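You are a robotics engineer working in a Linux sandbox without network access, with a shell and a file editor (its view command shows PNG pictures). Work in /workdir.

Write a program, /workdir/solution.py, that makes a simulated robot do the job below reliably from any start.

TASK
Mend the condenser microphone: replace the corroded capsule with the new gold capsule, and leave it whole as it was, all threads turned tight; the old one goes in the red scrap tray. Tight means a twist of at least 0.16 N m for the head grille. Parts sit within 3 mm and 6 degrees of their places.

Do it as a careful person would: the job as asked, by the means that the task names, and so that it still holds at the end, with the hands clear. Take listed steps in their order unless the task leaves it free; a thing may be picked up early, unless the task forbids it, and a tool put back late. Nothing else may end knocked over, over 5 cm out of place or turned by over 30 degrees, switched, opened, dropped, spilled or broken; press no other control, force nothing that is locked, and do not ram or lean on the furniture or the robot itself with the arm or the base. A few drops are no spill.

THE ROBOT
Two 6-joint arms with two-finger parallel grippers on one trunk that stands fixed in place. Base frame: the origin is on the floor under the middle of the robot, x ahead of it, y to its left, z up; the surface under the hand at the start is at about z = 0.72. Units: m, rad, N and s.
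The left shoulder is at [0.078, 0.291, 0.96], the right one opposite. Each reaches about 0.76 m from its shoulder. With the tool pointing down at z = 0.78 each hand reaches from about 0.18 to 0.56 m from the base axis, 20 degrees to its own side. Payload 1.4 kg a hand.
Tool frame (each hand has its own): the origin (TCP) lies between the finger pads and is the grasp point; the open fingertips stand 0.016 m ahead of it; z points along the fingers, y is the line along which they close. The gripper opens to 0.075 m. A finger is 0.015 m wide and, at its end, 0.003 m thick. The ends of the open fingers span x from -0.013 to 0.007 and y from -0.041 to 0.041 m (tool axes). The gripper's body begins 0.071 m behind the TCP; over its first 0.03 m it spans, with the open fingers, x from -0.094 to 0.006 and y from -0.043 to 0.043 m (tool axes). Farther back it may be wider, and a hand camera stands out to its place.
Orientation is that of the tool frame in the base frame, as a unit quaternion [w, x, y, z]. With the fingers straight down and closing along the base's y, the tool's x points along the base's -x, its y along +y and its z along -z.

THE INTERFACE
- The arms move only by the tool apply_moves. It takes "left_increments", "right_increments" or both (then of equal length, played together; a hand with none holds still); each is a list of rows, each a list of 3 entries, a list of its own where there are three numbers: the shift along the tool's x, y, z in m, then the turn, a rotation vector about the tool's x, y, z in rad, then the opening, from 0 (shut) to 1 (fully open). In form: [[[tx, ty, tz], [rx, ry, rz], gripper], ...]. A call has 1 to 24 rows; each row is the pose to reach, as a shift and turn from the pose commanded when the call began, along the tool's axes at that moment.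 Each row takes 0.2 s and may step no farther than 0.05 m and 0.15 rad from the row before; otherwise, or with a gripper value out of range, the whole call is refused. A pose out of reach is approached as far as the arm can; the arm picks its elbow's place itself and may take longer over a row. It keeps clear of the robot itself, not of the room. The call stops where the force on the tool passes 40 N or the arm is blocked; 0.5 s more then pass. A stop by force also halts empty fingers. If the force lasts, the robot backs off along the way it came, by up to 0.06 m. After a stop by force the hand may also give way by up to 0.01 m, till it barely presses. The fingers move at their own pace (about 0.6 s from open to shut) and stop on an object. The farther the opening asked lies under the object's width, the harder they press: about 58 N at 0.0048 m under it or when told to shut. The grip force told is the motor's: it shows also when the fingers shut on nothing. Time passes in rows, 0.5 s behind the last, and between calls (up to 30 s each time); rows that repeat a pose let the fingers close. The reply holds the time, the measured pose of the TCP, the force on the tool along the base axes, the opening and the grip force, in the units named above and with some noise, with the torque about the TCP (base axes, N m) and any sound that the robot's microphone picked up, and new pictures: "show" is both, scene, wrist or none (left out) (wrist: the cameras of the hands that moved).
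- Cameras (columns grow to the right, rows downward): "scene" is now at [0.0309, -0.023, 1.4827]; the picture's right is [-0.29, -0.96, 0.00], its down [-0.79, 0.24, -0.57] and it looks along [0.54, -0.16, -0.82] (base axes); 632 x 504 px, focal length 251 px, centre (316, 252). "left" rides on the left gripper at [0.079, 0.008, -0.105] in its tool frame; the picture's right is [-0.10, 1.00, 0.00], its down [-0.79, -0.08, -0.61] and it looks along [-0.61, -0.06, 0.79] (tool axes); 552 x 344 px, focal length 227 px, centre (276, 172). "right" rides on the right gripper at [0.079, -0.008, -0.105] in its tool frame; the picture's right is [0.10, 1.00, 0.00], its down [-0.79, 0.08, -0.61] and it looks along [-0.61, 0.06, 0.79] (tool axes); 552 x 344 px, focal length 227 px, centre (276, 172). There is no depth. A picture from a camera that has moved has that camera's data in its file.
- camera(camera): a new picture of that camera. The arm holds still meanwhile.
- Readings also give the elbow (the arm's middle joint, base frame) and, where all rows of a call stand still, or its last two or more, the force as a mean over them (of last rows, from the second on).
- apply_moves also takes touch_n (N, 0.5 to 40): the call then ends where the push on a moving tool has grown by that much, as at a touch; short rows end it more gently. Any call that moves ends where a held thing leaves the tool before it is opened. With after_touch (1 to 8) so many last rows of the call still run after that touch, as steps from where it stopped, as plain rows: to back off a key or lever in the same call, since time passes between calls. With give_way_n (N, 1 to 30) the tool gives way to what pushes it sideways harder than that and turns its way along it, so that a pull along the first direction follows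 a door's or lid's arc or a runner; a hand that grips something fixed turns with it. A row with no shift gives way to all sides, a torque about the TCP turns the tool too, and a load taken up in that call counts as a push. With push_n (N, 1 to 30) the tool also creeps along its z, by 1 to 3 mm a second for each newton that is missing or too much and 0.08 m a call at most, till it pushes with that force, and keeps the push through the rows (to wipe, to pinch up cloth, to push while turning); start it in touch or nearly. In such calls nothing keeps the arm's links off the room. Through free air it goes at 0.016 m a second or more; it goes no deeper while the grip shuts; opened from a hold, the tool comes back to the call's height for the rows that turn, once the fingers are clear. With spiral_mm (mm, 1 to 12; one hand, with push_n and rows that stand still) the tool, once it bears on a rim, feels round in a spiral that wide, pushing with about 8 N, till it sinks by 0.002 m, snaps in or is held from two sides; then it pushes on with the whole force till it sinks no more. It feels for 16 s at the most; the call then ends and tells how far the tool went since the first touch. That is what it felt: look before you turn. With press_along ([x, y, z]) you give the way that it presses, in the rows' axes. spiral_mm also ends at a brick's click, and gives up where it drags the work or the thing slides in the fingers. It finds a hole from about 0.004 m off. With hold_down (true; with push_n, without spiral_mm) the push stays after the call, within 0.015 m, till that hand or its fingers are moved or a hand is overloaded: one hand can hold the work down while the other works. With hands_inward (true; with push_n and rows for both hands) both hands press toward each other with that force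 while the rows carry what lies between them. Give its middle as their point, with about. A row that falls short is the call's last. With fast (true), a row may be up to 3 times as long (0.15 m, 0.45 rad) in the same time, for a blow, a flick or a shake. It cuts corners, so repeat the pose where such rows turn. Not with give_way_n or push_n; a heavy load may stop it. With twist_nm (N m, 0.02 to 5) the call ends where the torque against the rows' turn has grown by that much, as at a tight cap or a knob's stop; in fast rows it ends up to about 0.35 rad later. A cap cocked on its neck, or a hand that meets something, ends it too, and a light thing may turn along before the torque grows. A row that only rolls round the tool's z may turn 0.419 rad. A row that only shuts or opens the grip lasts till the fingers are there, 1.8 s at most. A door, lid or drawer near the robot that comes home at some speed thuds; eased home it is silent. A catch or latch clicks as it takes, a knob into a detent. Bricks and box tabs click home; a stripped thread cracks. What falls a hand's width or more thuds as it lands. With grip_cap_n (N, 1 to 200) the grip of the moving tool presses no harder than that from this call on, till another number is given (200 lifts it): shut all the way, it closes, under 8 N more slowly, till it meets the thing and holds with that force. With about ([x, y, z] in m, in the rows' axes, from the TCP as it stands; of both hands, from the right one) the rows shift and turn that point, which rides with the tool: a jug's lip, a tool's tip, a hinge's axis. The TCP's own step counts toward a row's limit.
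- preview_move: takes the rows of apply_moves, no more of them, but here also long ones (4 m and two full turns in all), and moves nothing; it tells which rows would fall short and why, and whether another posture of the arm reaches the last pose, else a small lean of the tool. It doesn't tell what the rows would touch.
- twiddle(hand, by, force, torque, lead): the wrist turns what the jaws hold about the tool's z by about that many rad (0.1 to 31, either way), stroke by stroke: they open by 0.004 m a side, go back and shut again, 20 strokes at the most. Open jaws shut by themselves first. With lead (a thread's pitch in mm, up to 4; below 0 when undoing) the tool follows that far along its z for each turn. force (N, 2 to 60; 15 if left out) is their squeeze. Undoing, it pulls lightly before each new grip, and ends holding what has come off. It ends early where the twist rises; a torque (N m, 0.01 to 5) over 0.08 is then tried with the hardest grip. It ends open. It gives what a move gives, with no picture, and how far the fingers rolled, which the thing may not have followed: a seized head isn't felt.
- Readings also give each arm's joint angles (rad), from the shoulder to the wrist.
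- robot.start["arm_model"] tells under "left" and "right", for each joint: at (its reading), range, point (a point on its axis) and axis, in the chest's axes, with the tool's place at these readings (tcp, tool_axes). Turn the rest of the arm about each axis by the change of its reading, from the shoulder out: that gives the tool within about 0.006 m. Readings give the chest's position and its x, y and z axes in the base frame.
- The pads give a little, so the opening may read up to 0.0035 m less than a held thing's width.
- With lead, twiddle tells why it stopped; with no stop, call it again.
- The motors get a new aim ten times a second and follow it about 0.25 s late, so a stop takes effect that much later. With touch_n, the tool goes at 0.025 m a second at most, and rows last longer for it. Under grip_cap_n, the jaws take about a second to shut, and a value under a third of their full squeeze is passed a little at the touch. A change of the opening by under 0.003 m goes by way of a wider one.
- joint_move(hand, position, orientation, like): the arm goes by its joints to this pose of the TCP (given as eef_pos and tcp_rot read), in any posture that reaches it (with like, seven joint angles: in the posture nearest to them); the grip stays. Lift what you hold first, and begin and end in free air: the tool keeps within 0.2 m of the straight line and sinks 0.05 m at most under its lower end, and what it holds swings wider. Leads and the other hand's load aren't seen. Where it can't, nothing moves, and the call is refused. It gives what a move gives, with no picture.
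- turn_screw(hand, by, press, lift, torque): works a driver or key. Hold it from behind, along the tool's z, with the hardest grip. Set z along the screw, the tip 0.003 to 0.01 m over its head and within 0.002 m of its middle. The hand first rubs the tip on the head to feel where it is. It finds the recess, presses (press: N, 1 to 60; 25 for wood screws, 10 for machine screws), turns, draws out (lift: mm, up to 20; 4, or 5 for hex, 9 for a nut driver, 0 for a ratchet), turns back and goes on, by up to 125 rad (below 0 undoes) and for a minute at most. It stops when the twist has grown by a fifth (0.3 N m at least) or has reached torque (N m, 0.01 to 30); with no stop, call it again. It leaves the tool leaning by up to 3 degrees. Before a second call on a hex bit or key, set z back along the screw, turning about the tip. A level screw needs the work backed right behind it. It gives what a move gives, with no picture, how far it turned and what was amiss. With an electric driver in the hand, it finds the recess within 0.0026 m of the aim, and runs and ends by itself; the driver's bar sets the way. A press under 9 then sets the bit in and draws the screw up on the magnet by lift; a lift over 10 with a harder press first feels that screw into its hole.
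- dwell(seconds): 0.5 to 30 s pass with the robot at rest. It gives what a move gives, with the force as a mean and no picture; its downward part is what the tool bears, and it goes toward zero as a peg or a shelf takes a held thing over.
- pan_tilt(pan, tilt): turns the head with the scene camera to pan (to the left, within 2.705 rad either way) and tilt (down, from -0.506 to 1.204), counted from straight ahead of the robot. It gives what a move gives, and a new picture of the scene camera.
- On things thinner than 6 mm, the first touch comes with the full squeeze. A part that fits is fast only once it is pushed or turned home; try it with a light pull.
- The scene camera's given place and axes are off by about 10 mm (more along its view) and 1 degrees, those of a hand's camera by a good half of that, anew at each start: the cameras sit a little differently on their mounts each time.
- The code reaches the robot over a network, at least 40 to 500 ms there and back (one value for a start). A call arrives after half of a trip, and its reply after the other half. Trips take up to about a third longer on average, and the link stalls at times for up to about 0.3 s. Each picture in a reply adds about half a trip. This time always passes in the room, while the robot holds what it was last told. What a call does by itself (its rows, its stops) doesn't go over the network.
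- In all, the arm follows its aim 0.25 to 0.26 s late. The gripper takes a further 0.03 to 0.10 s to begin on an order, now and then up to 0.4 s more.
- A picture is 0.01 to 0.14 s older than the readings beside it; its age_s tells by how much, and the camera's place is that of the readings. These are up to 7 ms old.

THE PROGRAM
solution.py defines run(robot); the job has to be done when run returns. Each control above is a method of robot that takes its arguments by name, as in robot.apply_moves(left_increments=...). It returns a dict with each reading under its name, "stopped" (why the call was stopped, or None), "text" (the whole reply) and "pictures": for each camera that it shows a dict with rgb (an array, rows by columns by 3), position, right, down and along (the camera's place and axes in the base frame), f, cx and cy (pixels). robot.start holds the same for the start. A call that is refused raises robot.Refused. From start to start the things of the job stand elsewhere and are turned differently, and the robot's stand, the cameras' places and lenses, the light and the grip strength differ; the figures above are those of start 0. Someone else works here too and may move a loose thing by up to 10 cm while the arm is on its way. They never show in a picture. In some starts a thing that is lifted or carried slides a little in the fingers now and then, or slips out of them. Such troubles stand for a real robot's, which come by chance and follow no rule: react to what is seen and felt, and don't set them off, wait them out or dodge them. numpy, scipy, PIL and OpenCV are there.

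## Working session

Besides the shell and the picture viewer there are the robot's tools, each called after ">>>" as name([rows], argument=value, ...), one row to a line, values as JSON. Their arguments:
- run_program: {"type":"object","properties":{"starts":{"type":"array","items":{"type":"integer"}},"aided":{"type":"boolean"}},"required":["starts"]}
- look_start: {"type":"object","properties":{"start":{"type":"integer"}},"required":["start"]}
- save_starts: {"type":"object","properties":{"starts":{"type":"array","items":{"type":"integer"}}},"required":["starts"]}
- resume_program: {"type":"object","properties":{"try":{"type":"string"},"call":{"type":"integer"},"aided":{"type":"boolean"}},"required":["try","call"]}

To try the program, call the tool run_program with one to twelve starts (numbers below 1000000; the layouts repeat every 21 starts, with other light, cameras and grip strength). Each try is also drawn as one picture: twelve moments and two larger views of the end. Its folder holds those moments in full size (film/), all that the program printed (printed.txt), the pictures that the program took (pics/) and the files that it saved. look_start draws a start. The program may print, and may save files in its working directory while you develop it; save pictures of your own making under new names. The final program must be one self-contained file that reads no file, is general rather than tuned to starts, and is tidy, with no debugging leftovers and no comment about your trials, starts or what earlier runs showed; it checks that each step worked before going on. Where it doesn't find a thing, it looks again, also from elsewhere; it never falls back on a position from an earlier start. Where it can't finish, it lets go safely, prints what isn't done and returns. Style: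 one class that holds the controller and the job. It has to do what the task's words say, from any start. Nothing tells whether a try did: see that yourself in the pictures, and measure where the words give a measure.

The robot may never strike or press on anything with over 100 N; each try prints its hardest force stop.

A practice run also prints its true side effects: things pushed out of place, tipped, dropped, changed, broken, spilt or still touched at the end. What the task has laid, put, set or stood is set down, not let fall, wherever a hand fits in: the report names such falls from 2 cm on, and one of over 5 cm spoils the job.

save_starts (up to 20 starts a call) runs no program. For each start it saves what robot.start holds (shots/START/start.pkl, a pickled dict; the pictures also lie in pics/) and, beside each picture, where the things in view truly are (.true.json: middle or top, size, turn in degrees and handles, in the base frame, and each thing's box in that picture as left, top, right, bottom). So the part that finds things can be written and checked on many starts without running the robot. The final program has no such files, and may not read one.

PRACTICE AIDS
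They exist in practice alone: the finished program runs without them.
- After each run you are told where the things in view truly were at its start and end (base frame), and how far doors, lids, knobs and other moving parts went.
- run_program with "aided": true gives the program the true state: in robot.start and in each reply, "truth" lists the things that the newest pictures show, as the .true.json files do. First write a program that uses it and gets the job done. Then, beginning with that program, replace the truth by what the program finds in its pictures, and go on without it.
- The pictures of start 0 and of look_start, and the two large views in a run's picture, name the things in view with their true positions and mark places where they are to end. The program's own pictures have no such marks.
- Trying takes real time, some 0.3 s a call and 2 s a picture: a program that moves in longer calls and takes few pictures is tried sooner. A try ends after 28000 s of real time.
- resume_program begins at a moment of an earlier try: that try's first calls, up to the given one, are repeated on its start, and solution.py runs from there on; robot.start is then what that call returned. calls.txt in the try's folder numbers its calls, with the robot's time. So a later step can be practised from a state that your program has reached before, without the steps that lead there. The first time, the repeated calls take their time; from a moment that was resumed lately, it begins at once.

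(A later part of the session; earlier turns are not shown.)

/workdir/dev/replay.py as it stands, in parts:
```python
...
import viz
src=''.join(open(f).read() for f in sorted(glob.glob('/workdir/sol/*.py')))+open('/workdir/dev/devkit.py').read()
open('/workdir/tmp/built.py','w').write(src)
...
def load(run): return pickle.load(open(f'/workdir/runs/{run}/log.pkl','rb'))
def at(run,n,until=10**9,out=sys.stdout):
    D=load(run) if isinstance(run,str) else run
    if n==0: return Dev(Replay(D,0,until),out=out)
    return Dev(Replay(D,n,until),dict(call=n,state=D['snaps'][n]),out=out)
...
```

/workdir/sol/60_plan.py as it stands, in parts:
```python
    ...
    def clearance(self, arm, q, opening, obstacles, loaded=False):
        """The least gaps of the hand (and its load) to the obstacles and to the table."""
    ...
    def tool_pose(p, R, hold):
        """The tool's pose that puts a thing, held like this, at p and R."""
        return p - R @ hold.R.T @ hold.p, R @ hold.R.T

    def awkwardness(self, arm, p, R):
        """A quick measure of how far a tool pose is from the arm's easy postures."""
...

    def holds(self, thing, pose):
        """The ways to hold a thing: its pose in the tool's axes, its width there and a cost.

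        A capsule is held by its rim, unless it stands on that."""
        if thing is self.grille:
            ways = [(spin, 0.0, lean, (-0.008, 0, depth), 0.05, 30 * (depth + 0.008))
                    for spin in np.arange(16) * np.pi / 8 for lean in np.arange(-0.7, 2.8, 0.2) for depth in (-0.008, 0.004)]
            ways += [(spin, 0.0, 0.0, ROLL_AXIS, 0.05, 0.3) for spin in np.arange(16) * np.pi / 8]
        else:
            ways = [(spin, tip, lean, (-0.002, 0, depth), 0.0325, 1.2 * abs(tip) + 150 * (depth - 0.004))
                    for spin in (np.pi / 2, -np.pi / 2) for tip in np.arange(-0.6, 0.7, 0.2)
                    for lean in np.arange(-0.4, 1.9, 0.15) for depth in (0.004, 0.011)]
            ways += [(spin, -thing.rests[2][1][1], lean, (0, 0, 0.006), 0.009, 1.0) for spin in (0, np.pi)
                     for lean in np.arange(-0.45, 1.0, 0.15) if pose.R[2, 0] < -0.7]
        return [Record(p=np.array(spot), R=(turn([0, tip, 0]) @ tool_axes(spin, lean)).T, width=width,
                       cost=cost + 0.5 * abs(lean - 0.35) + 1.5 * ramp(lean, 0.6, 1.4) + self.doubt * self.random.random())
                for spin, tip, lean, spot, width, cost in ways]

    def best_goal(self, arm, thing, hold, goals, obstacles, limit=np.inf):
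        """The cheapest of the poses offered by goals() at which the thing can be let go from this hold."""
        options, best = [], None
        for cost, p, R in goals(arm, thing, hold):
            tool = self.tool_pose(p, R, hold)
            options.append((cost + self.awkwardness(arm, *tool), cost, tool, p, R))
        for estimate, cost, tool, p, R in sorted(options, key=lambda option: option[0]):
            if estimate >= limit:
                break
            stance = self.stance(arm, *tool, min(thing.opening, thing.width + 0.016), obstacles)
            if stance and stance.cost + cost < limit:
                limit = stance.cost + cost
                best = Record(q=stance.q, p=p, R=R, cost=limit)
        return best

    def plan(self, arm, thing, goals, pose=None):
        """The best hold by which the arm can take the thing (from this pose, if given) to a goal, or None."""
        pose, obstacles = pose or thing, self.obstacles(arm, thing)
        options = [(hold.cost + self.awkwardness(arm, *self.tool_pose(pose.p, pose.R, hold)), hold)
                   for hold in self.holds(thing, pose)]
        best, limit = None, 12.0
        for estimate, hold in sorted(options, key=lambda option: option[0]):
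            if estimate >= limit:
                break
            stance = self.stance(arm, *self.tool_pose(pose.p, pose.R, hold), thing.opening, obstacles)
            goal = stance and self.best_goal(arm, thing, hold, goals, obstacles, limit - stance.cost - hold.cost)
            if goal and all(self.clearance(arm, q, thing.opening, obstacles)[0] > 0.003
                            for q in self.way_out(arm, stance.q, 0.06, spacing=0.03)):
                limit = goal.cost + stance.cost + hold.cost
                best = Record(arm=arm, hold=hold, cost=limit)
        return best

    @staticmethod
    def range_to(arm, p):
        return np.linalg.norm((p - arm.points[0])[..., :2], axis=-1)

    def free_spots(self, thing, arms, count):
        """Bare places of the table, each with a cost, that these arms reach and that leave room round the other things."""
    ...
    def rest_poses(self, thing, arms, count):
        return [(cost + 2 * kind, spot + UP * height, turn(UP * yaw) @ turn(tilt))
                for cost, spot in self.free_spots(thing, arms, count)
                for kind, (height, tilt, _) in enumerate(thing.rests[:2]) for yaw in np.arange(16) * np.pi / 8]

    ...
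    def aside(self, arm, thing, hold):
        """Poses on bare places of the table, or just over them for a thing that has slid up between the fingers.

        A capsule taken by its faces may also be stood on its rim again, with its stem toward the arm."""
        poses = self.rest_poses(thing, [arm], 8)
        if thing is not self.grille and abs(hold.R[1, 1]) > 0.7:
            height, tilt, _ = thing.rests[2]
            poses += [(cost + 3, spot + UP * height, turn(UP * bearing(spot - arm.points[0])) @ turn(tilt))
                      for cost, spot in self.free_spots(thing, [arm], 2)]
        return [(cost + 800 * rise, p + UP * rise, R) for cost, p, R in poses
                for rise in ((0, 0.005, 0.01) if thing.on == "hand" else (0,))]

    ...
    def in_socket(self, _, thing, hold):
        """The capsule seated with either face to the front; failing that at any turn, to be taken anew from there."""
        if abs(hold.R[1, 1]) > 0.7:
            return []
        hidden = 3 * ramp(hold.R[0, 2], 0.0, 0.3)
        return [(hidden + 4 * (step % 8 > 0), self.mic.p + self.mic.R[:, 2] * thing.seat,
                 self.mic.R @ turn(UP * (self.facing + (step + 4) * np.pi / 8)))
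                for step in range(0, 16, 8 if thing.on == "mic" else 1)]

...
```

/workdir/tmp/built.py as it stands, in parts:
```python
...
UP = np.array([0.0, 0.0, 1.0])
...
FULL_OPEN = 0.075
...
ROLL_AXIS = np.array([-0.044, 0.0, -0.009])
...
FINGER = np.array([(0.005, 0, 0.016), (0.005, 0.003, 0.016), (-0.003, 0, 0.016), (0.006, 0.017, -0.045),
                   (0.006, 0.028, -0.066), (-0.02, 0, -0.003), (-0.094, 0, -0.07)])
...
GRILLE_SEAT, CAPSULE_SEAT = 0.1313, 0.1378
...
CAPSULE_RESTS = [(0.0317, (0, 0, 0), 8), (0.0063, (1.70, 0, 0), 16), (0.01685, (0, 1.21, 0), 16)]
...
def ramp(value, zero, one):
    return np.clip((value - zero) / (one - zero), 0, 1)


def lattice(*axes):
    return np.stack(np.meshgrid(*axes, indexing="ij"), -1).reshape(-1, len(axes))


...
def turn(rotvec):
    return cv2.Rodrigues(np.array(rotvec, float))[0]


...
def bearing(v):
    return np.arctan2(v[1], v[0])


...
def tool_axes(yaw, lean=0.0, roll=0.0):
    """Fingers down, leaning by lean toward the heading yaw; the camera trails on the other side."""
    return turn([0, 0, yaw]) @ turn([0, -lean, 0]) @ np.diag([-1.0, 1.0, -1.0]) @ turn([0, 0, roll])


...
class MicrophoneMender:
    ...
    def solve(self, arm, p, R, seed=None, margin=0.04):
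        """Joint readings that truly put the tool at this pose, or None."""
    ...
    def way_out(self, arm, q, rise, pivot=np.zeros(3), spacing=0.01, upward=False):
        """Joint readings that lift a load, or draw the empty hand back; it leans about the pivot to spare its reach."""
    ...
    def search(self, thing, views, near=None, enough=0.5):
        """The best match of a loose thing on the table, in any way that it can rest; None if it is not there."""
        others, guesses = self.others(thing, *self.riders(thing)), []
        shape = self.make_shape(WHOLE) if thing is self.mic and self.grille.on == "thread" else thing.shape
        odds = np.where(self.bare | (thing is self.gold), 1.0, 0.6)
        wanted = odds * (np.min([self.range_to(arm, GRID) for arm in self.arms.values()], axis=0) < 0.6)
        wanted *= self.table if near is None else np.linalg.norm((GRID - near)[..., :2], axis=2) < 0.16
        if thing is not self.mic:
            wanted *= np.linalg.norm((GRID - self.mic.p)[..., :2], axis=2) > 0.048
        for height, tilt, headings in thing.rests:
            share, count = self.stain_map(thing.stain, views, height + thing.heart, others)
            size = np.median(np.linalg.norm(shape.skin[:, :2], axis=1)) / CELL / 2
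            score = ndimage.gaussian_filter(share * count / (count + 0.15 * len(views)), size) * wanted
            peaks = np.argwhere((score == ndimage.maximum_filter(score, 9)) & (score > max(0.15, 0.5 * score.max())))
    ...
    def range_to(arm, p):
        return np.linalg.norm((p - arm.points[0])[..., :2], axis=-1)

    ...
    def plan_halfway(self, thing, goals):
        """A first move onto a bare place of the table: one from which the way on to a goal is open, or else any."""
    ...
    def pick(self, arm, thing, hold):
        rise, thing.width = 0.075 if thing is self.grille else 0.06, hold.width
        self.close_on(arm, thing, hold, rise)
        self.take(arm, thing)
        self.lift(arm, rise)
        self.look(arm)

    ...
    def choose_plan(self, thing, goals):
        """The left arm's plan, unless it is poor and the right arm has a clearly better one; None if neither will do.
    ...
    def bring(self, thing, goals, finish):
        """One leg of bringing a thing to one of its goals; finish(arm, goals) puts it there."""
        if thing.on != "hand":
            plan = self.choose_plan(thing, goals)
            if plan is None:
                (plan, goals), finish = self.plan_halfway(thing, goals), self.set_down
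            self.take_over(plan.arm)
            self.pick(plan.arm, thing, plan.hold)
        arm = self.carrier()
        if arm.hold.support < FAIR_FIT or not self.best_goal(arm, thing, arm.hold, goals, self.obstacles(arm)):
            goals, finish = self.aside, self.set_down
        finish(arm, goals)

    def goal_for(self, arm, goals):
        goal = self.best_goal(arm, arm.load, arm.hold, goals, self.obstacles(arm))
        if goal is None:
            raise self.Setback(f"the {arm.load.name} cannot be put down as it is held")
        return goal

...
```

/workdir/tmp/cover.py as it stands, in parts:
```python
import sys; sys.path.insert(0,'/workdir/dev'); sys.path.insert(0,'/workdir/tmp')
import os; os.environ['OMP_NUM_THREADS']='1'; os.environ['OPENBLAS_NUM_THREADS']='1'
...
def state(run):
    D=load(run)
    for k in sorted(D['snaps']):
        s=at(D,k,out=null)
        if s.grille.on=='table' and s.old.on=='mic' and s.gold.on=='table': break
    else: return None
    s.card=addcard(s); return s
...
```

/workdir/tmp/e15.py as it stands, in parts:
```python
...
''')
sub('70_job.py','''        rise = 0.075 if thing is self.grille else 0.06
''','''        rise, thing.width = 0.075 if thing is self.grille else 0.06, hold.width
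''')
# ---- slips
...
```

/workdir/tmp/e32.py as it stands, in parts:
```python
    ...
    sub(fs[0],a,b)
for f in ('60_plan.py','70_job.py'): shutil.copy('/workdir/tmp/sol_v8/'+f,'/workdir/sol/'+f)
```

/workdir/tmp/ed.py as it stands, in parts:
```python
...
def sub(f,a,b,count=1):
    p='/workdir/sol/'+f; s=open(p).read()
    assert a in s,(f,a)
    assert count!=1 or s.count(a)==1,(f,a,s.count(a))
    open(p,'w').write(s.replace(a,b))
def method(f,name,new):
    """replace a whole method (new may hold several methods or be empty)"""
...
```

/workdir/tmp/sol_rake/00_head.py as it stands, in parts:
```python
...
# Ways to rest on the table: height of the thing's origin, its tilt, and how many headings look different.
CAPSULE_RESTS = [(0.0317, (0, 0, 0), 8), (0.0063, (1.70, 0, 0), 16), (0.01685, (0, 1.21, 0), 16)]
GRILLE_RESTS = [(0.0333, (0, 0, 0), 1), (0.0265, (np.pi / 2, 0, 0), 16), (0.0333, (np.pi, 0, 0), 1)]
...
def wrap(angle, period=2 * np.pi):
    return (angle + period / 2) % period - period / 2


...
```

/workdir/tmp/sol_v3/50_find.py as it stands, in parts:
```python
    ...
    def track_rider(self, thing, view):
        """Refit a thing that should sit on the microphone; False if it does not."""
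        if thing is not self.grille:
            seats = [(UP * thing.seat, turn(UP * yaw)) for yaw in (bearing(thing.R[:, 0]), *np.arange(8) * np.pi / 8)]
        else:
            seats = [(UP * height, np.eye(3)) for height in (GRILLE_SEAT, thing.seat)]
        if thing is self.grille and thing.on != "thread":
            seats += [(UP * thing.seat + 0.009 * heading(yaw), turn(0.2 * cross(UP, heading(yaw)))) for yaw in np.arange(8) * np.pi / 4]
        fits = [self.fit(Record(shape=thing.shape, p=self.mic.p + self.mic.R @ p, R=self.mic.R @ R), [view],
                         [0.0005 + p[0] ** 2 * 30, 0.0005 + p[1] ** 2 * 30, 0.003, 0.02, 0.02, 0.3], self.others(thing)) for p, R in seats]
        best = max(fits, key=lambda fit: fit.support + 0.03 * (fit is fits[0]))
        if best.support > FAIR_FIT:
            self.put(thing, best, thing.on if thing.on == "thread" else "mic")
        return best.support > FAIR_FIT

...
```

```bash
cd /workdir; cat > tmp/e33.py <<'EOF'
import sys; sys.path.insert(0,'/workdir/tmp')
from ed import *
import glob,os,shutil
def anysub(a,b):
    fs=[os.path.basename(f) for f in sorted(glob.glob('/workdir/sol/*.py')) if a in open(f).read()]
    assert len(fs)==1,(a,fs)
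    sub(fs[0],a,b)
method('60_plan.py','holds','''
    def holds(self, thing, pose):
        """The ways to hold a thing: its pose in the tool's axes, its width there, the opening to come in with and a cost.

        A capsule is held by its rim, unless it stands on that."""
        if thing is self.grille:
            ways = [(spin, 0.0, lean, (-0.008, 0, depth), 0.05, 30 * (depth + 0.008))
                    for spin in np.arange(16) * np.pi / 8 for lean in np.arange(-0.7, 2.8, 0.2) for depth in (-0.008, 0.004)]
            ways += [(spin, 0.0, 0.0, ROLL_AXIS, 0.05, 0.3) for spin in np.arange(16) * np.pi / 8]
        elif abs(pose.R[2, 1]) > 0.9:
            return self.flat_holds(pose)
        else:
            ways = [(spin, tip, lean, (-0.002, 0, depth), 0.0325, 1.2 * abs(tip) + 150 * (depth - 0.004))
                    for spin in (np.pi / 2, -np.pi / 2) for tip in np.arange(-0.6, 0.7, 0.2)
                    for lean in np.arange(-0.4, 1.9, 0.15) for depth in (0.004, 0.011)]
            ways += [(spin, -thing.rests[2][1][1], lean, (0, 0, 0.006), 0.009, 1.0) for spin in (0, np.pi)
                     for lean in np.arange(-0.45, 1.0, 0.15) if pose.R[2, 0] < -0.7]
        return [Record(p=np.array(spot), R=(turn([0, tip, 0]) @ tool_axes(spin, lean)).T, width=width,
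                       opening=FULL_OPEN if thing is self.grille else 0.054,
                       cost=cost + 0.5 * abs(lean - 0.35) + 1.5 * ramp(lean, 0.6, 1.4))
                for spin, tip, lean, spot, width, cost in ways]

    @staticmethod
    def flat_holds(pose):
        """The ways to hold a lying capsule with the fingertips just over the table: across its rim, or from end to end."""
        grips = [(tip, 0.0, 0.0325, 2.0 + 1.2 * abs(tip)) for tip in np.linspace(-0.66, 0.66, 7)]
        holds = []
        for tip, middle, width, cost in grips + [(np.pi / 2, -0.0074, 0.0475, 3.5)]:
            for side, lean, room in lattice([-1, 1], np.arange(-0.7, 0.85, 0.15), [0.02, 0.012]):
                R = tool_axes(bearing(pose.R[:, 0]) + tip + side * np.pi / 2, lean)
                p = pose.p + pose.R[:, 2] * middle - R @ [0, 0, 0.012]
                p[2] = pose.p[2] - CAPSULE_RESTS[1][0] + 0.0016 - (FINGER @ R[2]).min()
                holds.append(Record(p=(pose.p - p) @ R, R=R.T @ pose.R, width=width, opening=width + room,
                                    cost=cost + 150 * (0.02 - room)))
        return holds
''')
method('60_plan.py','best_goal','''
    def best_goal(self, arm, thing, hold, width, goals, obstacles, limit=np.inf):
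        """The cheapest of the poses offered by goals() at which the thing can be let go from this hold."""
        options, best = [], None
        for cost, p, R in goals(arm, thing, hold):
            tool = self.tool_pose(p, R, hold)
            options.append((cost + self.awkwardness(arm, *tool), cost, tool, p, R))
        for estimate, cost, tool, p, R in sorted(options, key=lambda option: option[0]):
            if estimate >= limit:
                break
            stance = self.stance(arm, *tool, width + 0.016, obstacles)
            if stance and stance.cost + cost < limit:
                limit = stance.cost + cost
                best = Record(q=stance.q, p=p, R=R, cost=limit)
        return best
''')
method('60_plan.py','plan','''
    def plan(self, arm, thing, goals, pose=None):
        """The best hold by which the arm can take the thing (from this pose, if given) to a goal, or None."""
        pose, obstacles = pose or thing, self.obstacles(arm, thing)
        sunk = self.level - (pose.p + thing.shape.skin @ pose.R.T)[:, 2].min()
        p, options = pose.p + UP * max(sunk, 0.0), []
        for hold in self.holds(thing, pose):
            hold.cost += self.doubt * self.random.random()
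            options.append((hold.cost + self.awkwardness(arm, *self.tool_pose(p, pose.R, hold)), hold))
        best, limit = None, 16.0
        for estimate, hold in sorted(options, key=lambda option: option[0]):
            if estimate >= limit:
                break
            stance = self.stance(arm, *self.tool_pose(p, pose.R, hold), hold.opening, obstacles)
            goal = stance and self.best_goal(arm, thing, hold, hold.width, goals, obstacles, limit - stance.cost - hold.cost)
            if goal and all(self.clearance(arm, q, hold.opening, obstacles)[0] > 0.003
                            for q in self.way_out(arm, stance.q, 0.06, spacing=0.03)):
                limit = goal.cost + stance.cost + hold.cost
                best = Record(arm=arm, hold=hold, cost=limit)
        return best
''')
anysub('''        rise, thing.width = 0.075 if thing is self.grille else 0.06, hold.width
''','''        rise = 0.075 if thing is self.grille else 0.06
        thing.width, thing.opening = hold.width, hold.opening
''')
anysub('self.best_goal(arm, thing, arm.hold, goals,','self.best_goal(arm, thing, arm.hold, thing.width, goals,')
anysub('self.best_goal(arm, arm.load, arm.hold, goals,','self.best_goal(arm, arm.load, arm.hold, arm.load.width, goals,')
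anysub('''        if abs(hold.R[1, 1]) > 0.7:
            return []
''','''        if abs(hold.R[1, 0]) < 0.7:
            return []
''')
anysub('enumerate(thing.rests[:2])','enumerate(thing.rests[:3 if thing is self.grille else 2])')
EOF
python tmp/e33.py; python - <<'EOF'
import sys; sys.path.insert(0,'/workdir/dev')
from replay import *
s=at(load('037_start126'),63)
for t in (s.old,s.grille):
  for h,tilt,_ in t.rests: print(t.name,h,(h+t.shape.skin@turn(tilt)[2]).min())
EOF
time python tmp/cover.py tmp/cov1.pkl tmp/cov0.pkl
```

```text
corroded capsule 0.0317 0.0001999999999999988
corroded capsule 0.0063 -0.0006134142811829273
corroded capsule 0.01685 -0.0007332427844537054
grille 0.0333 0.0
grille 0.0265 -3.469446951953614e-18
grille 0.0333 0.0024999999999999988
old 80 ok 65
gold 57 ok 46
grille 25 ok 15
030_start71 7 grille kind 1 [0.217 0.401] ('low', 0.259) range 0.187
030_start71 8 grille kind 1 [0.433 0.313] ('low', 0.031) range 0.373
030_start71 9 grille kind 1 [0.437 0.198] ('low', 0.027) range 0.39
030_start74 0 old kind 2 [ 0.518 -0.079] ('tray', 0.027) range 0.509
030_start74 5 gold kind 2 [0.522 0.206] ('mic', 0.016) range 0.471
030_start74 6 gold kind 2 [0.514 0.218] ('mic', 0.028) range 0.461
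030_start74 10 grille kind 1 [0.524 0.51 ] ('low', 0.064) range 0.51
030_start76 3 old kind 2 [0.444 0.11 ] ('tray', 0.02) range 0.428
030_start76 10 grille kind 1 [0.473 0.288] ('low', 0.027) range 0.413
030_start77 8 grille kind 1 [0.429 0.401] ('low', 0.078) range 0.382
030_start78 3 old kind 2 [ 0.693 -0.062] ('card', 0.045) range 0.677
030_start78 5 gold kind 2 [0.573 0.138] ('mic', 0.02) range 0.538
030_start78 6 gold kind 1 [0.715 0.016] ('card', 0.038) range 0.714
030_start82 10 grille kind 1 [0.361 0.035] ('mic', 0.093) range 0.402
030_start87 1 old kind 2 [0.682 0.167] ('card', 0.047) range 0.635
030_start99 4 gold kind 1 [0.704 0.043] ('card', 0.054) range 0.694
030_start99 6 gold kind 1 [ 0.709 -0.055] ('card', 0.026) range 0.694
031_start105 9 grille kind 1 [0.296 0.308] ('low', 0.101) range 0.235
031_start106 0 old kind 2 [0.488 0.203] ('mic', 0.025) range 0.439
031_start106 8 grille kind 1 [0.345 0.042] ('tray', 0.106) range 0.384
031_start108 2 old kind 2 [0.531 0.131] ('tray', 0.015) range 0.501
031_start108 3 old kind 2 [0.536 0.117] ('tray', 0.0) range 0.51
031_start108 4 gold kind 2 [0.554 0.297] ('low', 0.022) range 0.494
031_start110 0 old kind 2 [ 0.406 -0.207] ('tray', 0.036) range 0.358
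031_start120 1 old kind 1 [0.706 0.003] ('card', 0.045) range 0.71
031_start120 4 gold kind 1 [0.556 0.13 ] ('mic', 0.021) range 0.524
035_start103 1 old kind 2 [0.491 0.023] ('mic', 0.027) range 0.513
035_start106 0 old kind 2 [0.488 0.203] ('mic', 0.025) range 0.439
035_start106 8 grille kind 1 [0.344 0.041] ('tray', 0.105) range 0.384
035_start116 3 old kind 2 [0.53  0.042] ('mic', 0.057) range 0.536
035_start120 1 old kind 1 [0.706 0.002] ('card', 0.048) range 0.711
035_start120 4 gold kind 1 [0.557 0.128] ('mic', 0.022) range 0.526
035_start49 2 old kind 2 [0.655 0.215] ('card', 0.033) range 0.601
035_start49 3 old kind 2 [0.582 0.084] ('gold', 0.083) range 0.565
035_start99 4 gold kind 1 [0.7   0.048] ('card', 0.069) range 0.688
035_start99 6 gold kind 1 [ 0.721 -0.06 ] ('card', 0.026) range 0.704
real	5m38.106s
user	10m22.014s
sys	0m1.350s
```

```bash
cd /workdir; sed -i 's/(0.0063, (1.70, 0, 0), 16)/(0.0068, (1.70, 0, 0), 16)/' sol/00_head.py; cat > tmp/t43.py <<'EOF'
import sys; sys.path.insert(0,'/workdir/tmp')
from cover import *
from collections import Counter
for o in pickle.load(open(sys.argv[1],'rb')):
    if o['ok'] or o['rng']>0.66 or (o['which']=='grille')!=(sys.argv[2]=='g'): continue
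    s=state(o['run']); thing=dict(old=s.old,gold=s.gold,grille=s.grille)[o['which']]
    thing.p,thing.R,thing.on=o['p'],o['R'],'table'
    if o['which']=='gold': s.old.p=None
    arm=min(s.arms.values(),key=lambda a:s.range_to(a,thing.p)); ob=s.obstacles(arm,thing); c=Counter(); bestgap=-1
    for h in s.holds(thing,thing):
        p,R=s.tool_pose(thing.p+UP*0.0007,thing.R,h)
        if not np.isfinite(s.awkwardness(arm,p,R)): c['awk']+=1; continue
        q=s.solve(arm,p,R,margin=0.08)
        if q is None: c['ik']+=1; continue
        g,hh=s.clearance(arm,q,h.opening,ob)
        if hh<0.001: c['height']+=1; continue
        bestgap=max(bestgap,g)
        if g<0.004: c['gap']+=1; continue
        if not all(s.clearance(arm, x, h.opening, ob)[0] > 0.003 for x in s.way_out(arm, q, 0.06, spacing=0.03)): c['way']+=1; continue
        if not s.best_goal(arm,thing,h,h.width,s.aside,ob,14): c['goal']+=1; continue
        c['ok']+=1
    ax=thing.R[:,2] if o['which']=='grille' else thing.R[:,1]
    print(o['run'],o['which'],o['kind'],o['p'][:2].round(3),o['near'],o['rng'],arm.side,'axis-radial',round(np.degrees(wrap(bearing(ax)-bearing(thing.p-arm.points[0])))),dict(c),round(bestgap,4))
EOF
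python tmp/t43.py tmp/cov1.pkl g & python tmp/t43.py tmp/cov1.pkl c > tmp/o.txt; wait; cat tmp/o.txt
```

```text
030_start71 grille 1 [0.217 0.401] ('low', 0.259) 0.187 left axis-radial 122 {'height': 45, 'ik': 53, 'awk': 493, 'gap': 1} -0.0341
030_start71 grille 1 [0.433 0.313] ('low', 0.031) 0.373 left axis-radial 132 {'ik': 69, 'awk': 520, 'height': 3} -1
030_start71 grille 1 [0.437 0.198] ('low', 0.027) 0.39 left axis-radial 61 {'ik': 63, 'awk': 457, 'height': 54, 'gap': 16, 'ok': 2} 0.0043
030_start74 grille 1 [0.524 0.51 ] ('low', 0.064) 0.51 left axis-radial -131 {'ik': 69, 'height': 16, 'awk': 506, 'gap': 1} -0.0133
030_start76 grille 1 [0.473 0.288] ('low', 0.027) 0.413 left axis-radial 6 {'awk': 454, 'ik': 67, 'height': 59, 'gap': 12} 0.0019
030_start77 grille 1 [0.429 0.401] ('low', 0.078) 0.382 left axis-radial -128 {'awk': 530, 'height': 7, 'ik': 55} -1
030_start82 grille 1 [0.361 0.035] ('mic', 0.093) 0.402 left axis-radial -129 {'awk': 493, 'ik': 85, 'height': 13, 'way': 1} 0.0157
031_start105 grille 1 [0.296 0.308] ('low', 0.101) 0.235 left axis-radial -133 {'ik': 80, 'height': 12, 'awk': 499, 'gap': 1} -0.0183
031_start106 grille 1 [0.345 0.042] ('tray', 0.106) 0.384 left axis-radial -123 {'awk': 472, 'ik': 101, 'height': 16, 'way': 2, 'ok': 1} 0.035
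035_start106 grille 1 [0.344 0.041] ('tray', 0.105) 0.384 left axis-radial -123 {'awk': 470, 'ik': 102, 'height': 16, 'way': 2, 'ok': 1, 'gap': 1} 0.035
030_start74 old 2 [ 0.518 -0.079] ('tray', 0.027) 0.509 right axis-radial -108 {'height': 120, 'ik': 43, 'awk': 300, 'gap': 5} 0.0039
030_start74 gold 2 [0.522 0.206] ('mic', 0.016) 0.471 left axis-radial 75 {'ik': 89, 'awk': 371, 'height': 2, 'gap': 6} 0.0024
030_start74 gold 2 [0.514 0.218] ('mic', 0.028) 0.461 left axis-radial -30 {'ik': 46, 'height': 70, 'awk': 342, 'gap': 7, 'goal': 3} 0.0082
030_start76 old 2 [0.444 0.11 ] ('tray', 0.02) 0.428 left axis-radial -51 {'height': 69, 'awk': 306, 'ik': 85, 'way': 2, 'goal': 1, 'gap': 5} 0.0053
030_start78 gold 2 [0.573 0.138] ('mic', 0.02) 0.538 left axis-radial -82 {'height': 141, 'awk': 302, 'ik': 21, 'gap': 4} -0.0022
030_start87 old 2 [0.682 0.167] ('card', 0.047) 0.635 left axis-radial 103 {'awk': 465, 'ik': 1, 'gap': 2} -0.0077
031_start106 old 2 [0.488 0.203] ('mic', 0.025) 0.439 left axis-radial 153 {'awk': 378, 'ik': 58, 'height': 19, 'gap': 13} 0.0034
031_start108 old 2 [0.531 0.131] ('tray', 0.015) 0.501 left axis-radial -59 {'height': 87, 'awk': 297, 'ik': 79, 'gap': 5} 0.0025
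031_start108 old 2 [0.536 0.117] ('tray', 0.0) 0.51 left axis-radial -120 {'height': 97, 'ik': 46, 'awk': 320, 'gap': 5} -0.0006
031_start108 gold 2 [0.554 0.297] ('low', 0.022) 0.494 left axis-radial 61 {'awk': 382, 'ik': 72, 'height': 8, 'gap': 6} 0.0031
031_start110 old 2 [ 0.406 -0.207] ('tray', 0.036) 0.358 right axis-radial -101 {'height': 72, 'ik': 87, 'awk': 300, 'gap': 9} 0.0031
031_start120 gold 1 [0.556 0.13 ] ('mic', 0.021) 0.524 left axis-radial 72 {'awk': 118, 'ik': 104, 'gap': 126, 'height': 4} 0.0033
035_start103 old 2 [0.491 0.023] ('mic', 0.027) 0.513 left axis-radial -126 {'ik': 50, 'awk': 334, 'height': 79, 'gap': 5} -0.0087
035_start106 old 2 [0.488 0.203] ('mic', 0.025) 0.439 left axis-radial 153 {'awk': 378, 'ik': 58, 'height': 19, 'gap': 13} 0.0032
035_start116 old 2 [0.53  0.042] ('mic', 0.057) 0.536 left axis-radial -72 {'height': 131, 'awk': 297, 'ik': 35, 'goal': 1, 'gap': 4} 0.0144
035_start120 gold 1 [0.557 0.128] ('mic', 0.022) 0.526 left axis-radial 72 {'awk': 118, 'ik': 110, 'gap': 120, 'height': 4} 0.0025
035_start49 old 2 [0.655 0.215] ('card', 0.033) 0.601 left axis-radial -57 {'ik': 48, 'height': 106, 'awk': 312, 'gap': 2} -0.013
035_start49 old 2 [0.582 0.084] ('gold', 0.083) 0.565 left axis-radial -106 {'height': 137, 'ik': 24, 'awk': 303, 'goal': 1, 'gap': 3} 0.0094
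```

```bash
cd /workdir; cat > tmp/e34.py <<'EOF'
import sys; sys.path.insert(0,'/workdir/tmp')
from ed import *
import glob,os,shutil
def anysub(a,b):
    fs=[os.path.basename(f) for f in sorted(glob.glob('/workdir/sol/*.py')) if a in open(f).read()]
    assert len(fs)==1,(a,fs)
    sub(fs[0],a,b)
method('60_plan.py','holds','''
    def holds(self, thing, pose):
        """The ways to hold a thing: its pose in the tool's axes, its width there, the opening to come in with and a cost.

        An upright capsule is held by its rim; one that stands on its rim, by its faces or else by the rim over its stem."""
        if thing is self.grille:
            ways = [(spin, 0.0, lean, (-0.008, 0, depth), 0.05, FULL_OPEN, 30 * (depth + 0.008))
                    for spin, lean, depth in lattice(np.arange(16) * np.pi / 8, np.arange(-2.9, 2.8, 0.2), [-0.008, 0.004])]
            ways += [(spin, 0.0, 0.0, ROLL_AXIS, 0.05, FULL_OPEN, 0.3) for spin in np.arange(16) * np.pi / 8]
        elif abs(pose.R[2, 1]) > 0.9:
            return self.flat_holds(pose)
        elif pose.R[2, 0] < -0.7:
            ways = [(spin, -thing.rests[2][1][1], lean, (0, 0, 0.006), 0.009, opening, 2.6 - 40 * opening)
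                    for spin, lean, opening in lattice([0, np.pi], np.arange(-0.6, 1.0, 0.15), [0.04, 0.025])]
            ways += [(spin, -0.85, lean, (0, 0, 0.012), 0.0325, 0.046, 4.0)
                     for spin, lean in lattice([np.pi / 2, -np.pi / 2], np.arange(-0.6, 1.0, 0.15))]
        else:
            ways = [(spin, tip, lean, (-0.002, 0, depth), 0.0325, 0.054, 1.2 * abs(tip) + 150 * (depth - 0.004))
                    for spin, tip, lean, depth in lattice([np.pi / 2, -np.pi / 2], np.arange(-0.6, 0.7, 0.2),
                                                          np.arange(-0.4, 1.9, 0.15), [0.004, 0.011])]
        return [Record(p=np.array(spot), R=(turn([0, tip, 0]) @ tool_axes(spin, lean)).T, width=width, opening=opening,
                       cost=cost + 0.5 * abs(lean - 0.35) + 1.5 * ramp(lean, 0.6, 1.4))
                for spin, tip, lean, spot, width, opening, cost in ways]
''')
anysub('''        A capsule taken by its faces may also be stood on its rim again, with its stem toward the arm."""''',
'''        A capsule may also be stood on its rim, with its stem toward the arm or to either side."""''')
anysub('''        if thing is not self.grille and abs(hold.R[1, 1]) > 0.7:
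            height, tilt, _ = thing.rests[2]
            poses += [(cost + 3, spot + UP * height, turn(UP * bearing(spot - arm.points[0])) @ turn(tilt))
                      for cost, spot in self.free_spots(thing, [arm], 2)]
''','''        if thing is not self.grille:
            height, tilt, _ = thing.rests[2]
            poses += [(cost + 5, spot + UP * height, turn(UP * (bearing(spot - arm.points[0]) + yaw)) @ turn(tilt))
                      for cost, spot in self.free_spots(thing, [arm], 2) for yaw in (0, 1, -1)]
''')
anysub('axis=0) < 0.6)','axis=0) < 0.67)')
EOF
python tmp/e34.py; grep -n "def aside" -A14 sol/60_plan.py; time python tmp/cover.py tmp/cov2.pkl tmp/cov1.pkl
```

```text
240:    def aside(self, arm, thing, hold):
241-        """Poses on bare places of the table, or just over them for a thing that has slid up between the fingers.
242-
243-        A capsule may also be stood on its rim, with its stem toward the arm or to either side."""
244-        poses = self.rest_poses(thing, [arm], 8)
245-        if thing is not self.grille:
246-            height, tilt, _ = thing.rests[2]
247-            poses += [(cost + 5, spot + UP * height, turn(UP * (bearing(spot - arm.points[0]) + yaw)) @ turn(tilt))
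248-                      for cost, spot in self.free_spots(thing, [arm], 2) for yaw in (0, 1, -1)]
249-        return [(cost + 800 * rise, p + UP * rise, R) for cost, p, R in poses
250-                for rise in ((0, 0.005, 0.01) if thing.on == "hand" else (0,))]
251-
252-    def in_tray(self, arm, thing, hold):
253-        """Poses that lay a capsule down in the tray, the more tipped over the better."""
254-        out, poses = unit((self.tray.p - arm.points[0]) * [1, 1, 0]), []
old 15 ok 9
gold 11 ok 3
grille 10 ok 9
030_start74 5 gold kind 2 [0.522 0.206] ('mic', 0.016) range 0.471
030_start76 10 grille kind 1 [0.473 0.288] ('low', 0.027) range 0.413
030_start78 3 old kind 2 [ 0.693 -0.062] ('card', 0.045) range 0.677
030_start78 6 gold kind 1 [0.715 0.016] ('card', 0.038) range 0.714
030_start87 1 old kind 2 [0.682 0.167] ('card', 0.047) range 0.635
030_start99 4 gold kind 1 [0.704 0.043] ('card', 0.054) range 0.694
030_start99 6 gold kind 1 [ 0.709 -0.055] ('card', 0.026) range 0.694
031_start106 0 old kind 2 [0.488 0.203] ('mic', 0.025) range 0.439
031_start120 1 old kind 1 [0.706 0.003] ('card', 0.045) range 0.71
031_start120 4 gold kind 1 [0.556 0.13 ] ('mic', 0.021) range 0.524
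035_start106 0 old kind 2 [0.488 0.203] ('mic', 0.025) range 0.439
035_start120 1 old kind 1 [0.706 0.002] ('card', 0.048) range 0.711
035_start120 4 gold kind 1 [0.557 0.128] ('mic', 0.022) range 0.526
035_start99 4 gold kind 1 [0.7   0.048] ('card', 0.069) range 0.688
035_start99 6 gold kind 1 [ 0.721 -0.06 ] ('card', 0.026) range 0.704
real	0m37.849s
user	1m5.911s
sys	0m1.358s
```

```bash
cd /workdir; cat > tmp/chain.py <<'EOF'
import sys; sys.path.insert(0,'/workdir/tmp')
from cover import *
import time
def job(o):
    s=state(o['run']); thing=dict(old=s.old,gold=s.gold,grille=s.grille)[o['which']]
    if o['which']!='old': s.old.p=None; s.old.on='tray'
    if o['which']=='grille': s.gold.p=s.mic.p+UP*CAPSULE_SEAT; s.gold.on='mic'
    thing.p,thing.R,thing.on=o['p'],o['R'],'table'
    goals=dict(old=s.in_tray,gold=s.in_socket,grille=s.on_boss)[o['which']]
    out=[]; t0=time.process_time()
    for hop in range(6):
        g=goals; plan=s.choose_plan(thing,goals); final=plan is not None
        if plan is None:
            try: plan,g=s.plan_halfway(thing,goals)
            except s.Setback: out.append('NOWAY'); break
        thing.on='hand'
        goal=s.best_goal(plan.arm,thing,plan.hold,plan.hold.width,g,s.obstacles(plan.arm))
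        lean=round(float(np.arccos(-s.pose(plan.arm,goal.q)[1][2,2])),1)
        out.append(f"{plan.arm.side[0]}{plan.hold.width*1000:.0f}/{g.__name__}/c{plan.cost:.1f}/l{lean}")
        thing.p,thing.R,thing.on=goal.p,goal.R,'table'
        if final and o['which']=='gold':
            thing.on='mic'
            if abs(wrap(bearing(thing.R[:,1])-s.facing,np.pi))>0.07: continue
        if final: out.append('OK'); break
    print(o['run'],o['which'],o['kind'],o['p'][:2].round(2),' '.join(out),f'{time.process_time()-t0:.0f}s',flush=True)
    return out[-1]=='OK'
if __name__=='__main__':
    from multiprocessing import Pool
    res=pickle.load(open('tmp/cov0.pkl','rb'))[int(sys.argv[1])::int(sys.argv[2])]
    with Pool(2) as P: r=P.map(job,res,1)
    print(sum(r),len(r))
EOF
time timeout 570 python tmp/chain.py 0 5
```

```text
030_start69 old 1 [ 0.52 -0.09] r32/in_tray/c2.5/l0.3 OK 2s
030_start69 gold 1 [0.4  0.21] l32/there/c8.5/l0.2 l32/in_socket/c4.2/l1.1 OK 68s
030_start71 gold 1 [ 0.34 -0.08] r32/in_socket/c7.7/l1.4 l32/in_socket/c0.8/l0.2 OK 3s
030_start69 grille 2 [0.5  0.24] l50/aside/c5.1/l0.7 l50/there/c3.1/l0.7 l50/on_boss/c0.6/l0.0 OK 146s
030_start74 old 1 [ 0.51 -0.  ] r32/in_tray/c2.5/l0.5 OK 5s
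030_start74 grille 1 [0.26 0.11] l50/there/c2.7/l0.9 l50/on_boss/c0.7/l0.0 OK 28s
030_start76 old 2 [0.43 0.13] l9/in_tray/c2.2/l0.3 OK 0s
030_start76 grille 0 [0.45 0.12] l50/on_boss/c2.1/l0.0 OK 1s
030_start77 old 1 [0.49 0.1 ] l32/in_tray/c2.6/l0.5 OK 2s
030_start77 gold 2 [0.38 0.15] l9/there/c5.3/l0.9 l32/in_socket/c0.5/l0.3 OK 11s
030_start78 old 1 [ 0.57 -0.06] r32/in_tray/c2.6/l0.3 OK 1s
030_start78 gold 2 [0.57 0.14] r32/there/c9.0/l1.1 l32/in_socket/c1.0/l0.2 OK 11s
030_start78 grille 0 [0.46 0.16] l50/on_boss/c2.7/l0.0 OK 2s
030_start82 gold 1 [0.39 0.25] l32/in_socket/c4.7/l1.4 OK 1s
030_start82 grille 1 [0.36 0.02] l50/there/c6.0/l0.9 l50/on_boss/c0.7/l0.0 OK 140s
030_start83 old 1 [0.49 0.14] l32/in_tray/c3.0/l0.7 OK 1s
030_start71 grille 1 [0.44 0.2 ] l50/aside/c8.6/l0.5 l50/aside/c4.1/l0.5 l50/there/c3.7/l0.9 l50/on_boss/c0.6/l0.0 OK 283s
030_start84 old 1 [0.36 0.  ] r32/in_tray/c2.6/l0.5 OK 8s
real	9m30.017s
user	0m0.605s
sys	0m0.099s
```

```bash
cd /workdir; ls; ls sol dev tmp | head -150; wc -l sol/*; md5sum tmp/final_v8.py solution.py
```

```text
dev
pics
runs
shots
sol
solution.py
start0
tmp
dev:
apex.py
ba.py
base.py
base2.py
crop.py
data.py
devkit.py
devkit_old.py
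dims.py
e1.py
e2.py
e3.py
e4.py
e5.py
errfit.py
final.sh
job.py
kin.py
load.py
mk.sh
mont.py
plat.py
reach.py
replay.py
res.py
sv.py
tcal.py
viz.py
x1.py
x10.py
x11.py
x12.py
x13.py
x2.py
x3.py
x4.py
x5.py
x6.py
x7.py
x8.py
x9.py

sol:
00_head.py
10_kin.py
20_motion.py
30_calib.py
40_fit.py
50_find.py
60_plan.py
70_job.py

tmp:
a.png
b.png
b1.py
b2.py
b3.py
built.py
c1.py
c2.py
c3.py
c4.py
c5.py
chain.py
cov0.pkl
cov1.pkl
cov2.pkl
cover.py
d1.py
d2.py
d3.py
e1.py
e10.py
e11.py
e12.py
e13.py
e14.py
e15.py
e16.py
e17.py
e18.py
e2.py
e3.py
e30.py
e31.py
e32.py
e33.py
e34.py
e4.py
e5.py
e6.py
e7.py
e8.py
ed.py
evalset.pkl
f.py
f1.py
f2.py
f3.py
f4.py
f5.py
f6.py
final_v8.py
g1.py
g2.out
g2.py
g3.py
g4.py
g5.py
h1.py
h10.py
h11.py
h2.py
h3.py
h4.py
h5.py
h6.py
h7.py
h8.py
h9.py
job_rake.py
lay.py
lm_start0.pkl
lm_start1.pkl
lm_start10.pkl
lm_start14.pkl
lm_start15.pkl
lm_start19.pkl
lm_start20.pkl
lm_start26.pkl
lm_start27.pkl
lm_start3.pkl
lm_start5.pkl
lm_start6.pkl
m.png
m0.png
m12.png
m18.png
m6.png
n.py
o.py
o.txt
r1.py
r2.py
resume.py
s1.py
s2.py
s3.py
  160 sol/00_head.py
   87 sol/10_kin.py
  140 sol/20_motion.py
  157 sol/30_calib.py
  175 sol/40_fit.py
  311 sol/50_find.py
  275 sol/60_plan.py
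  495 sol/70_job.py
 1800 total
0ab8a8e41d772177182442a6c22c151e  tmp/final_v8.py
0997e1cc759792374653c68f5d6b931c  solution.py
```

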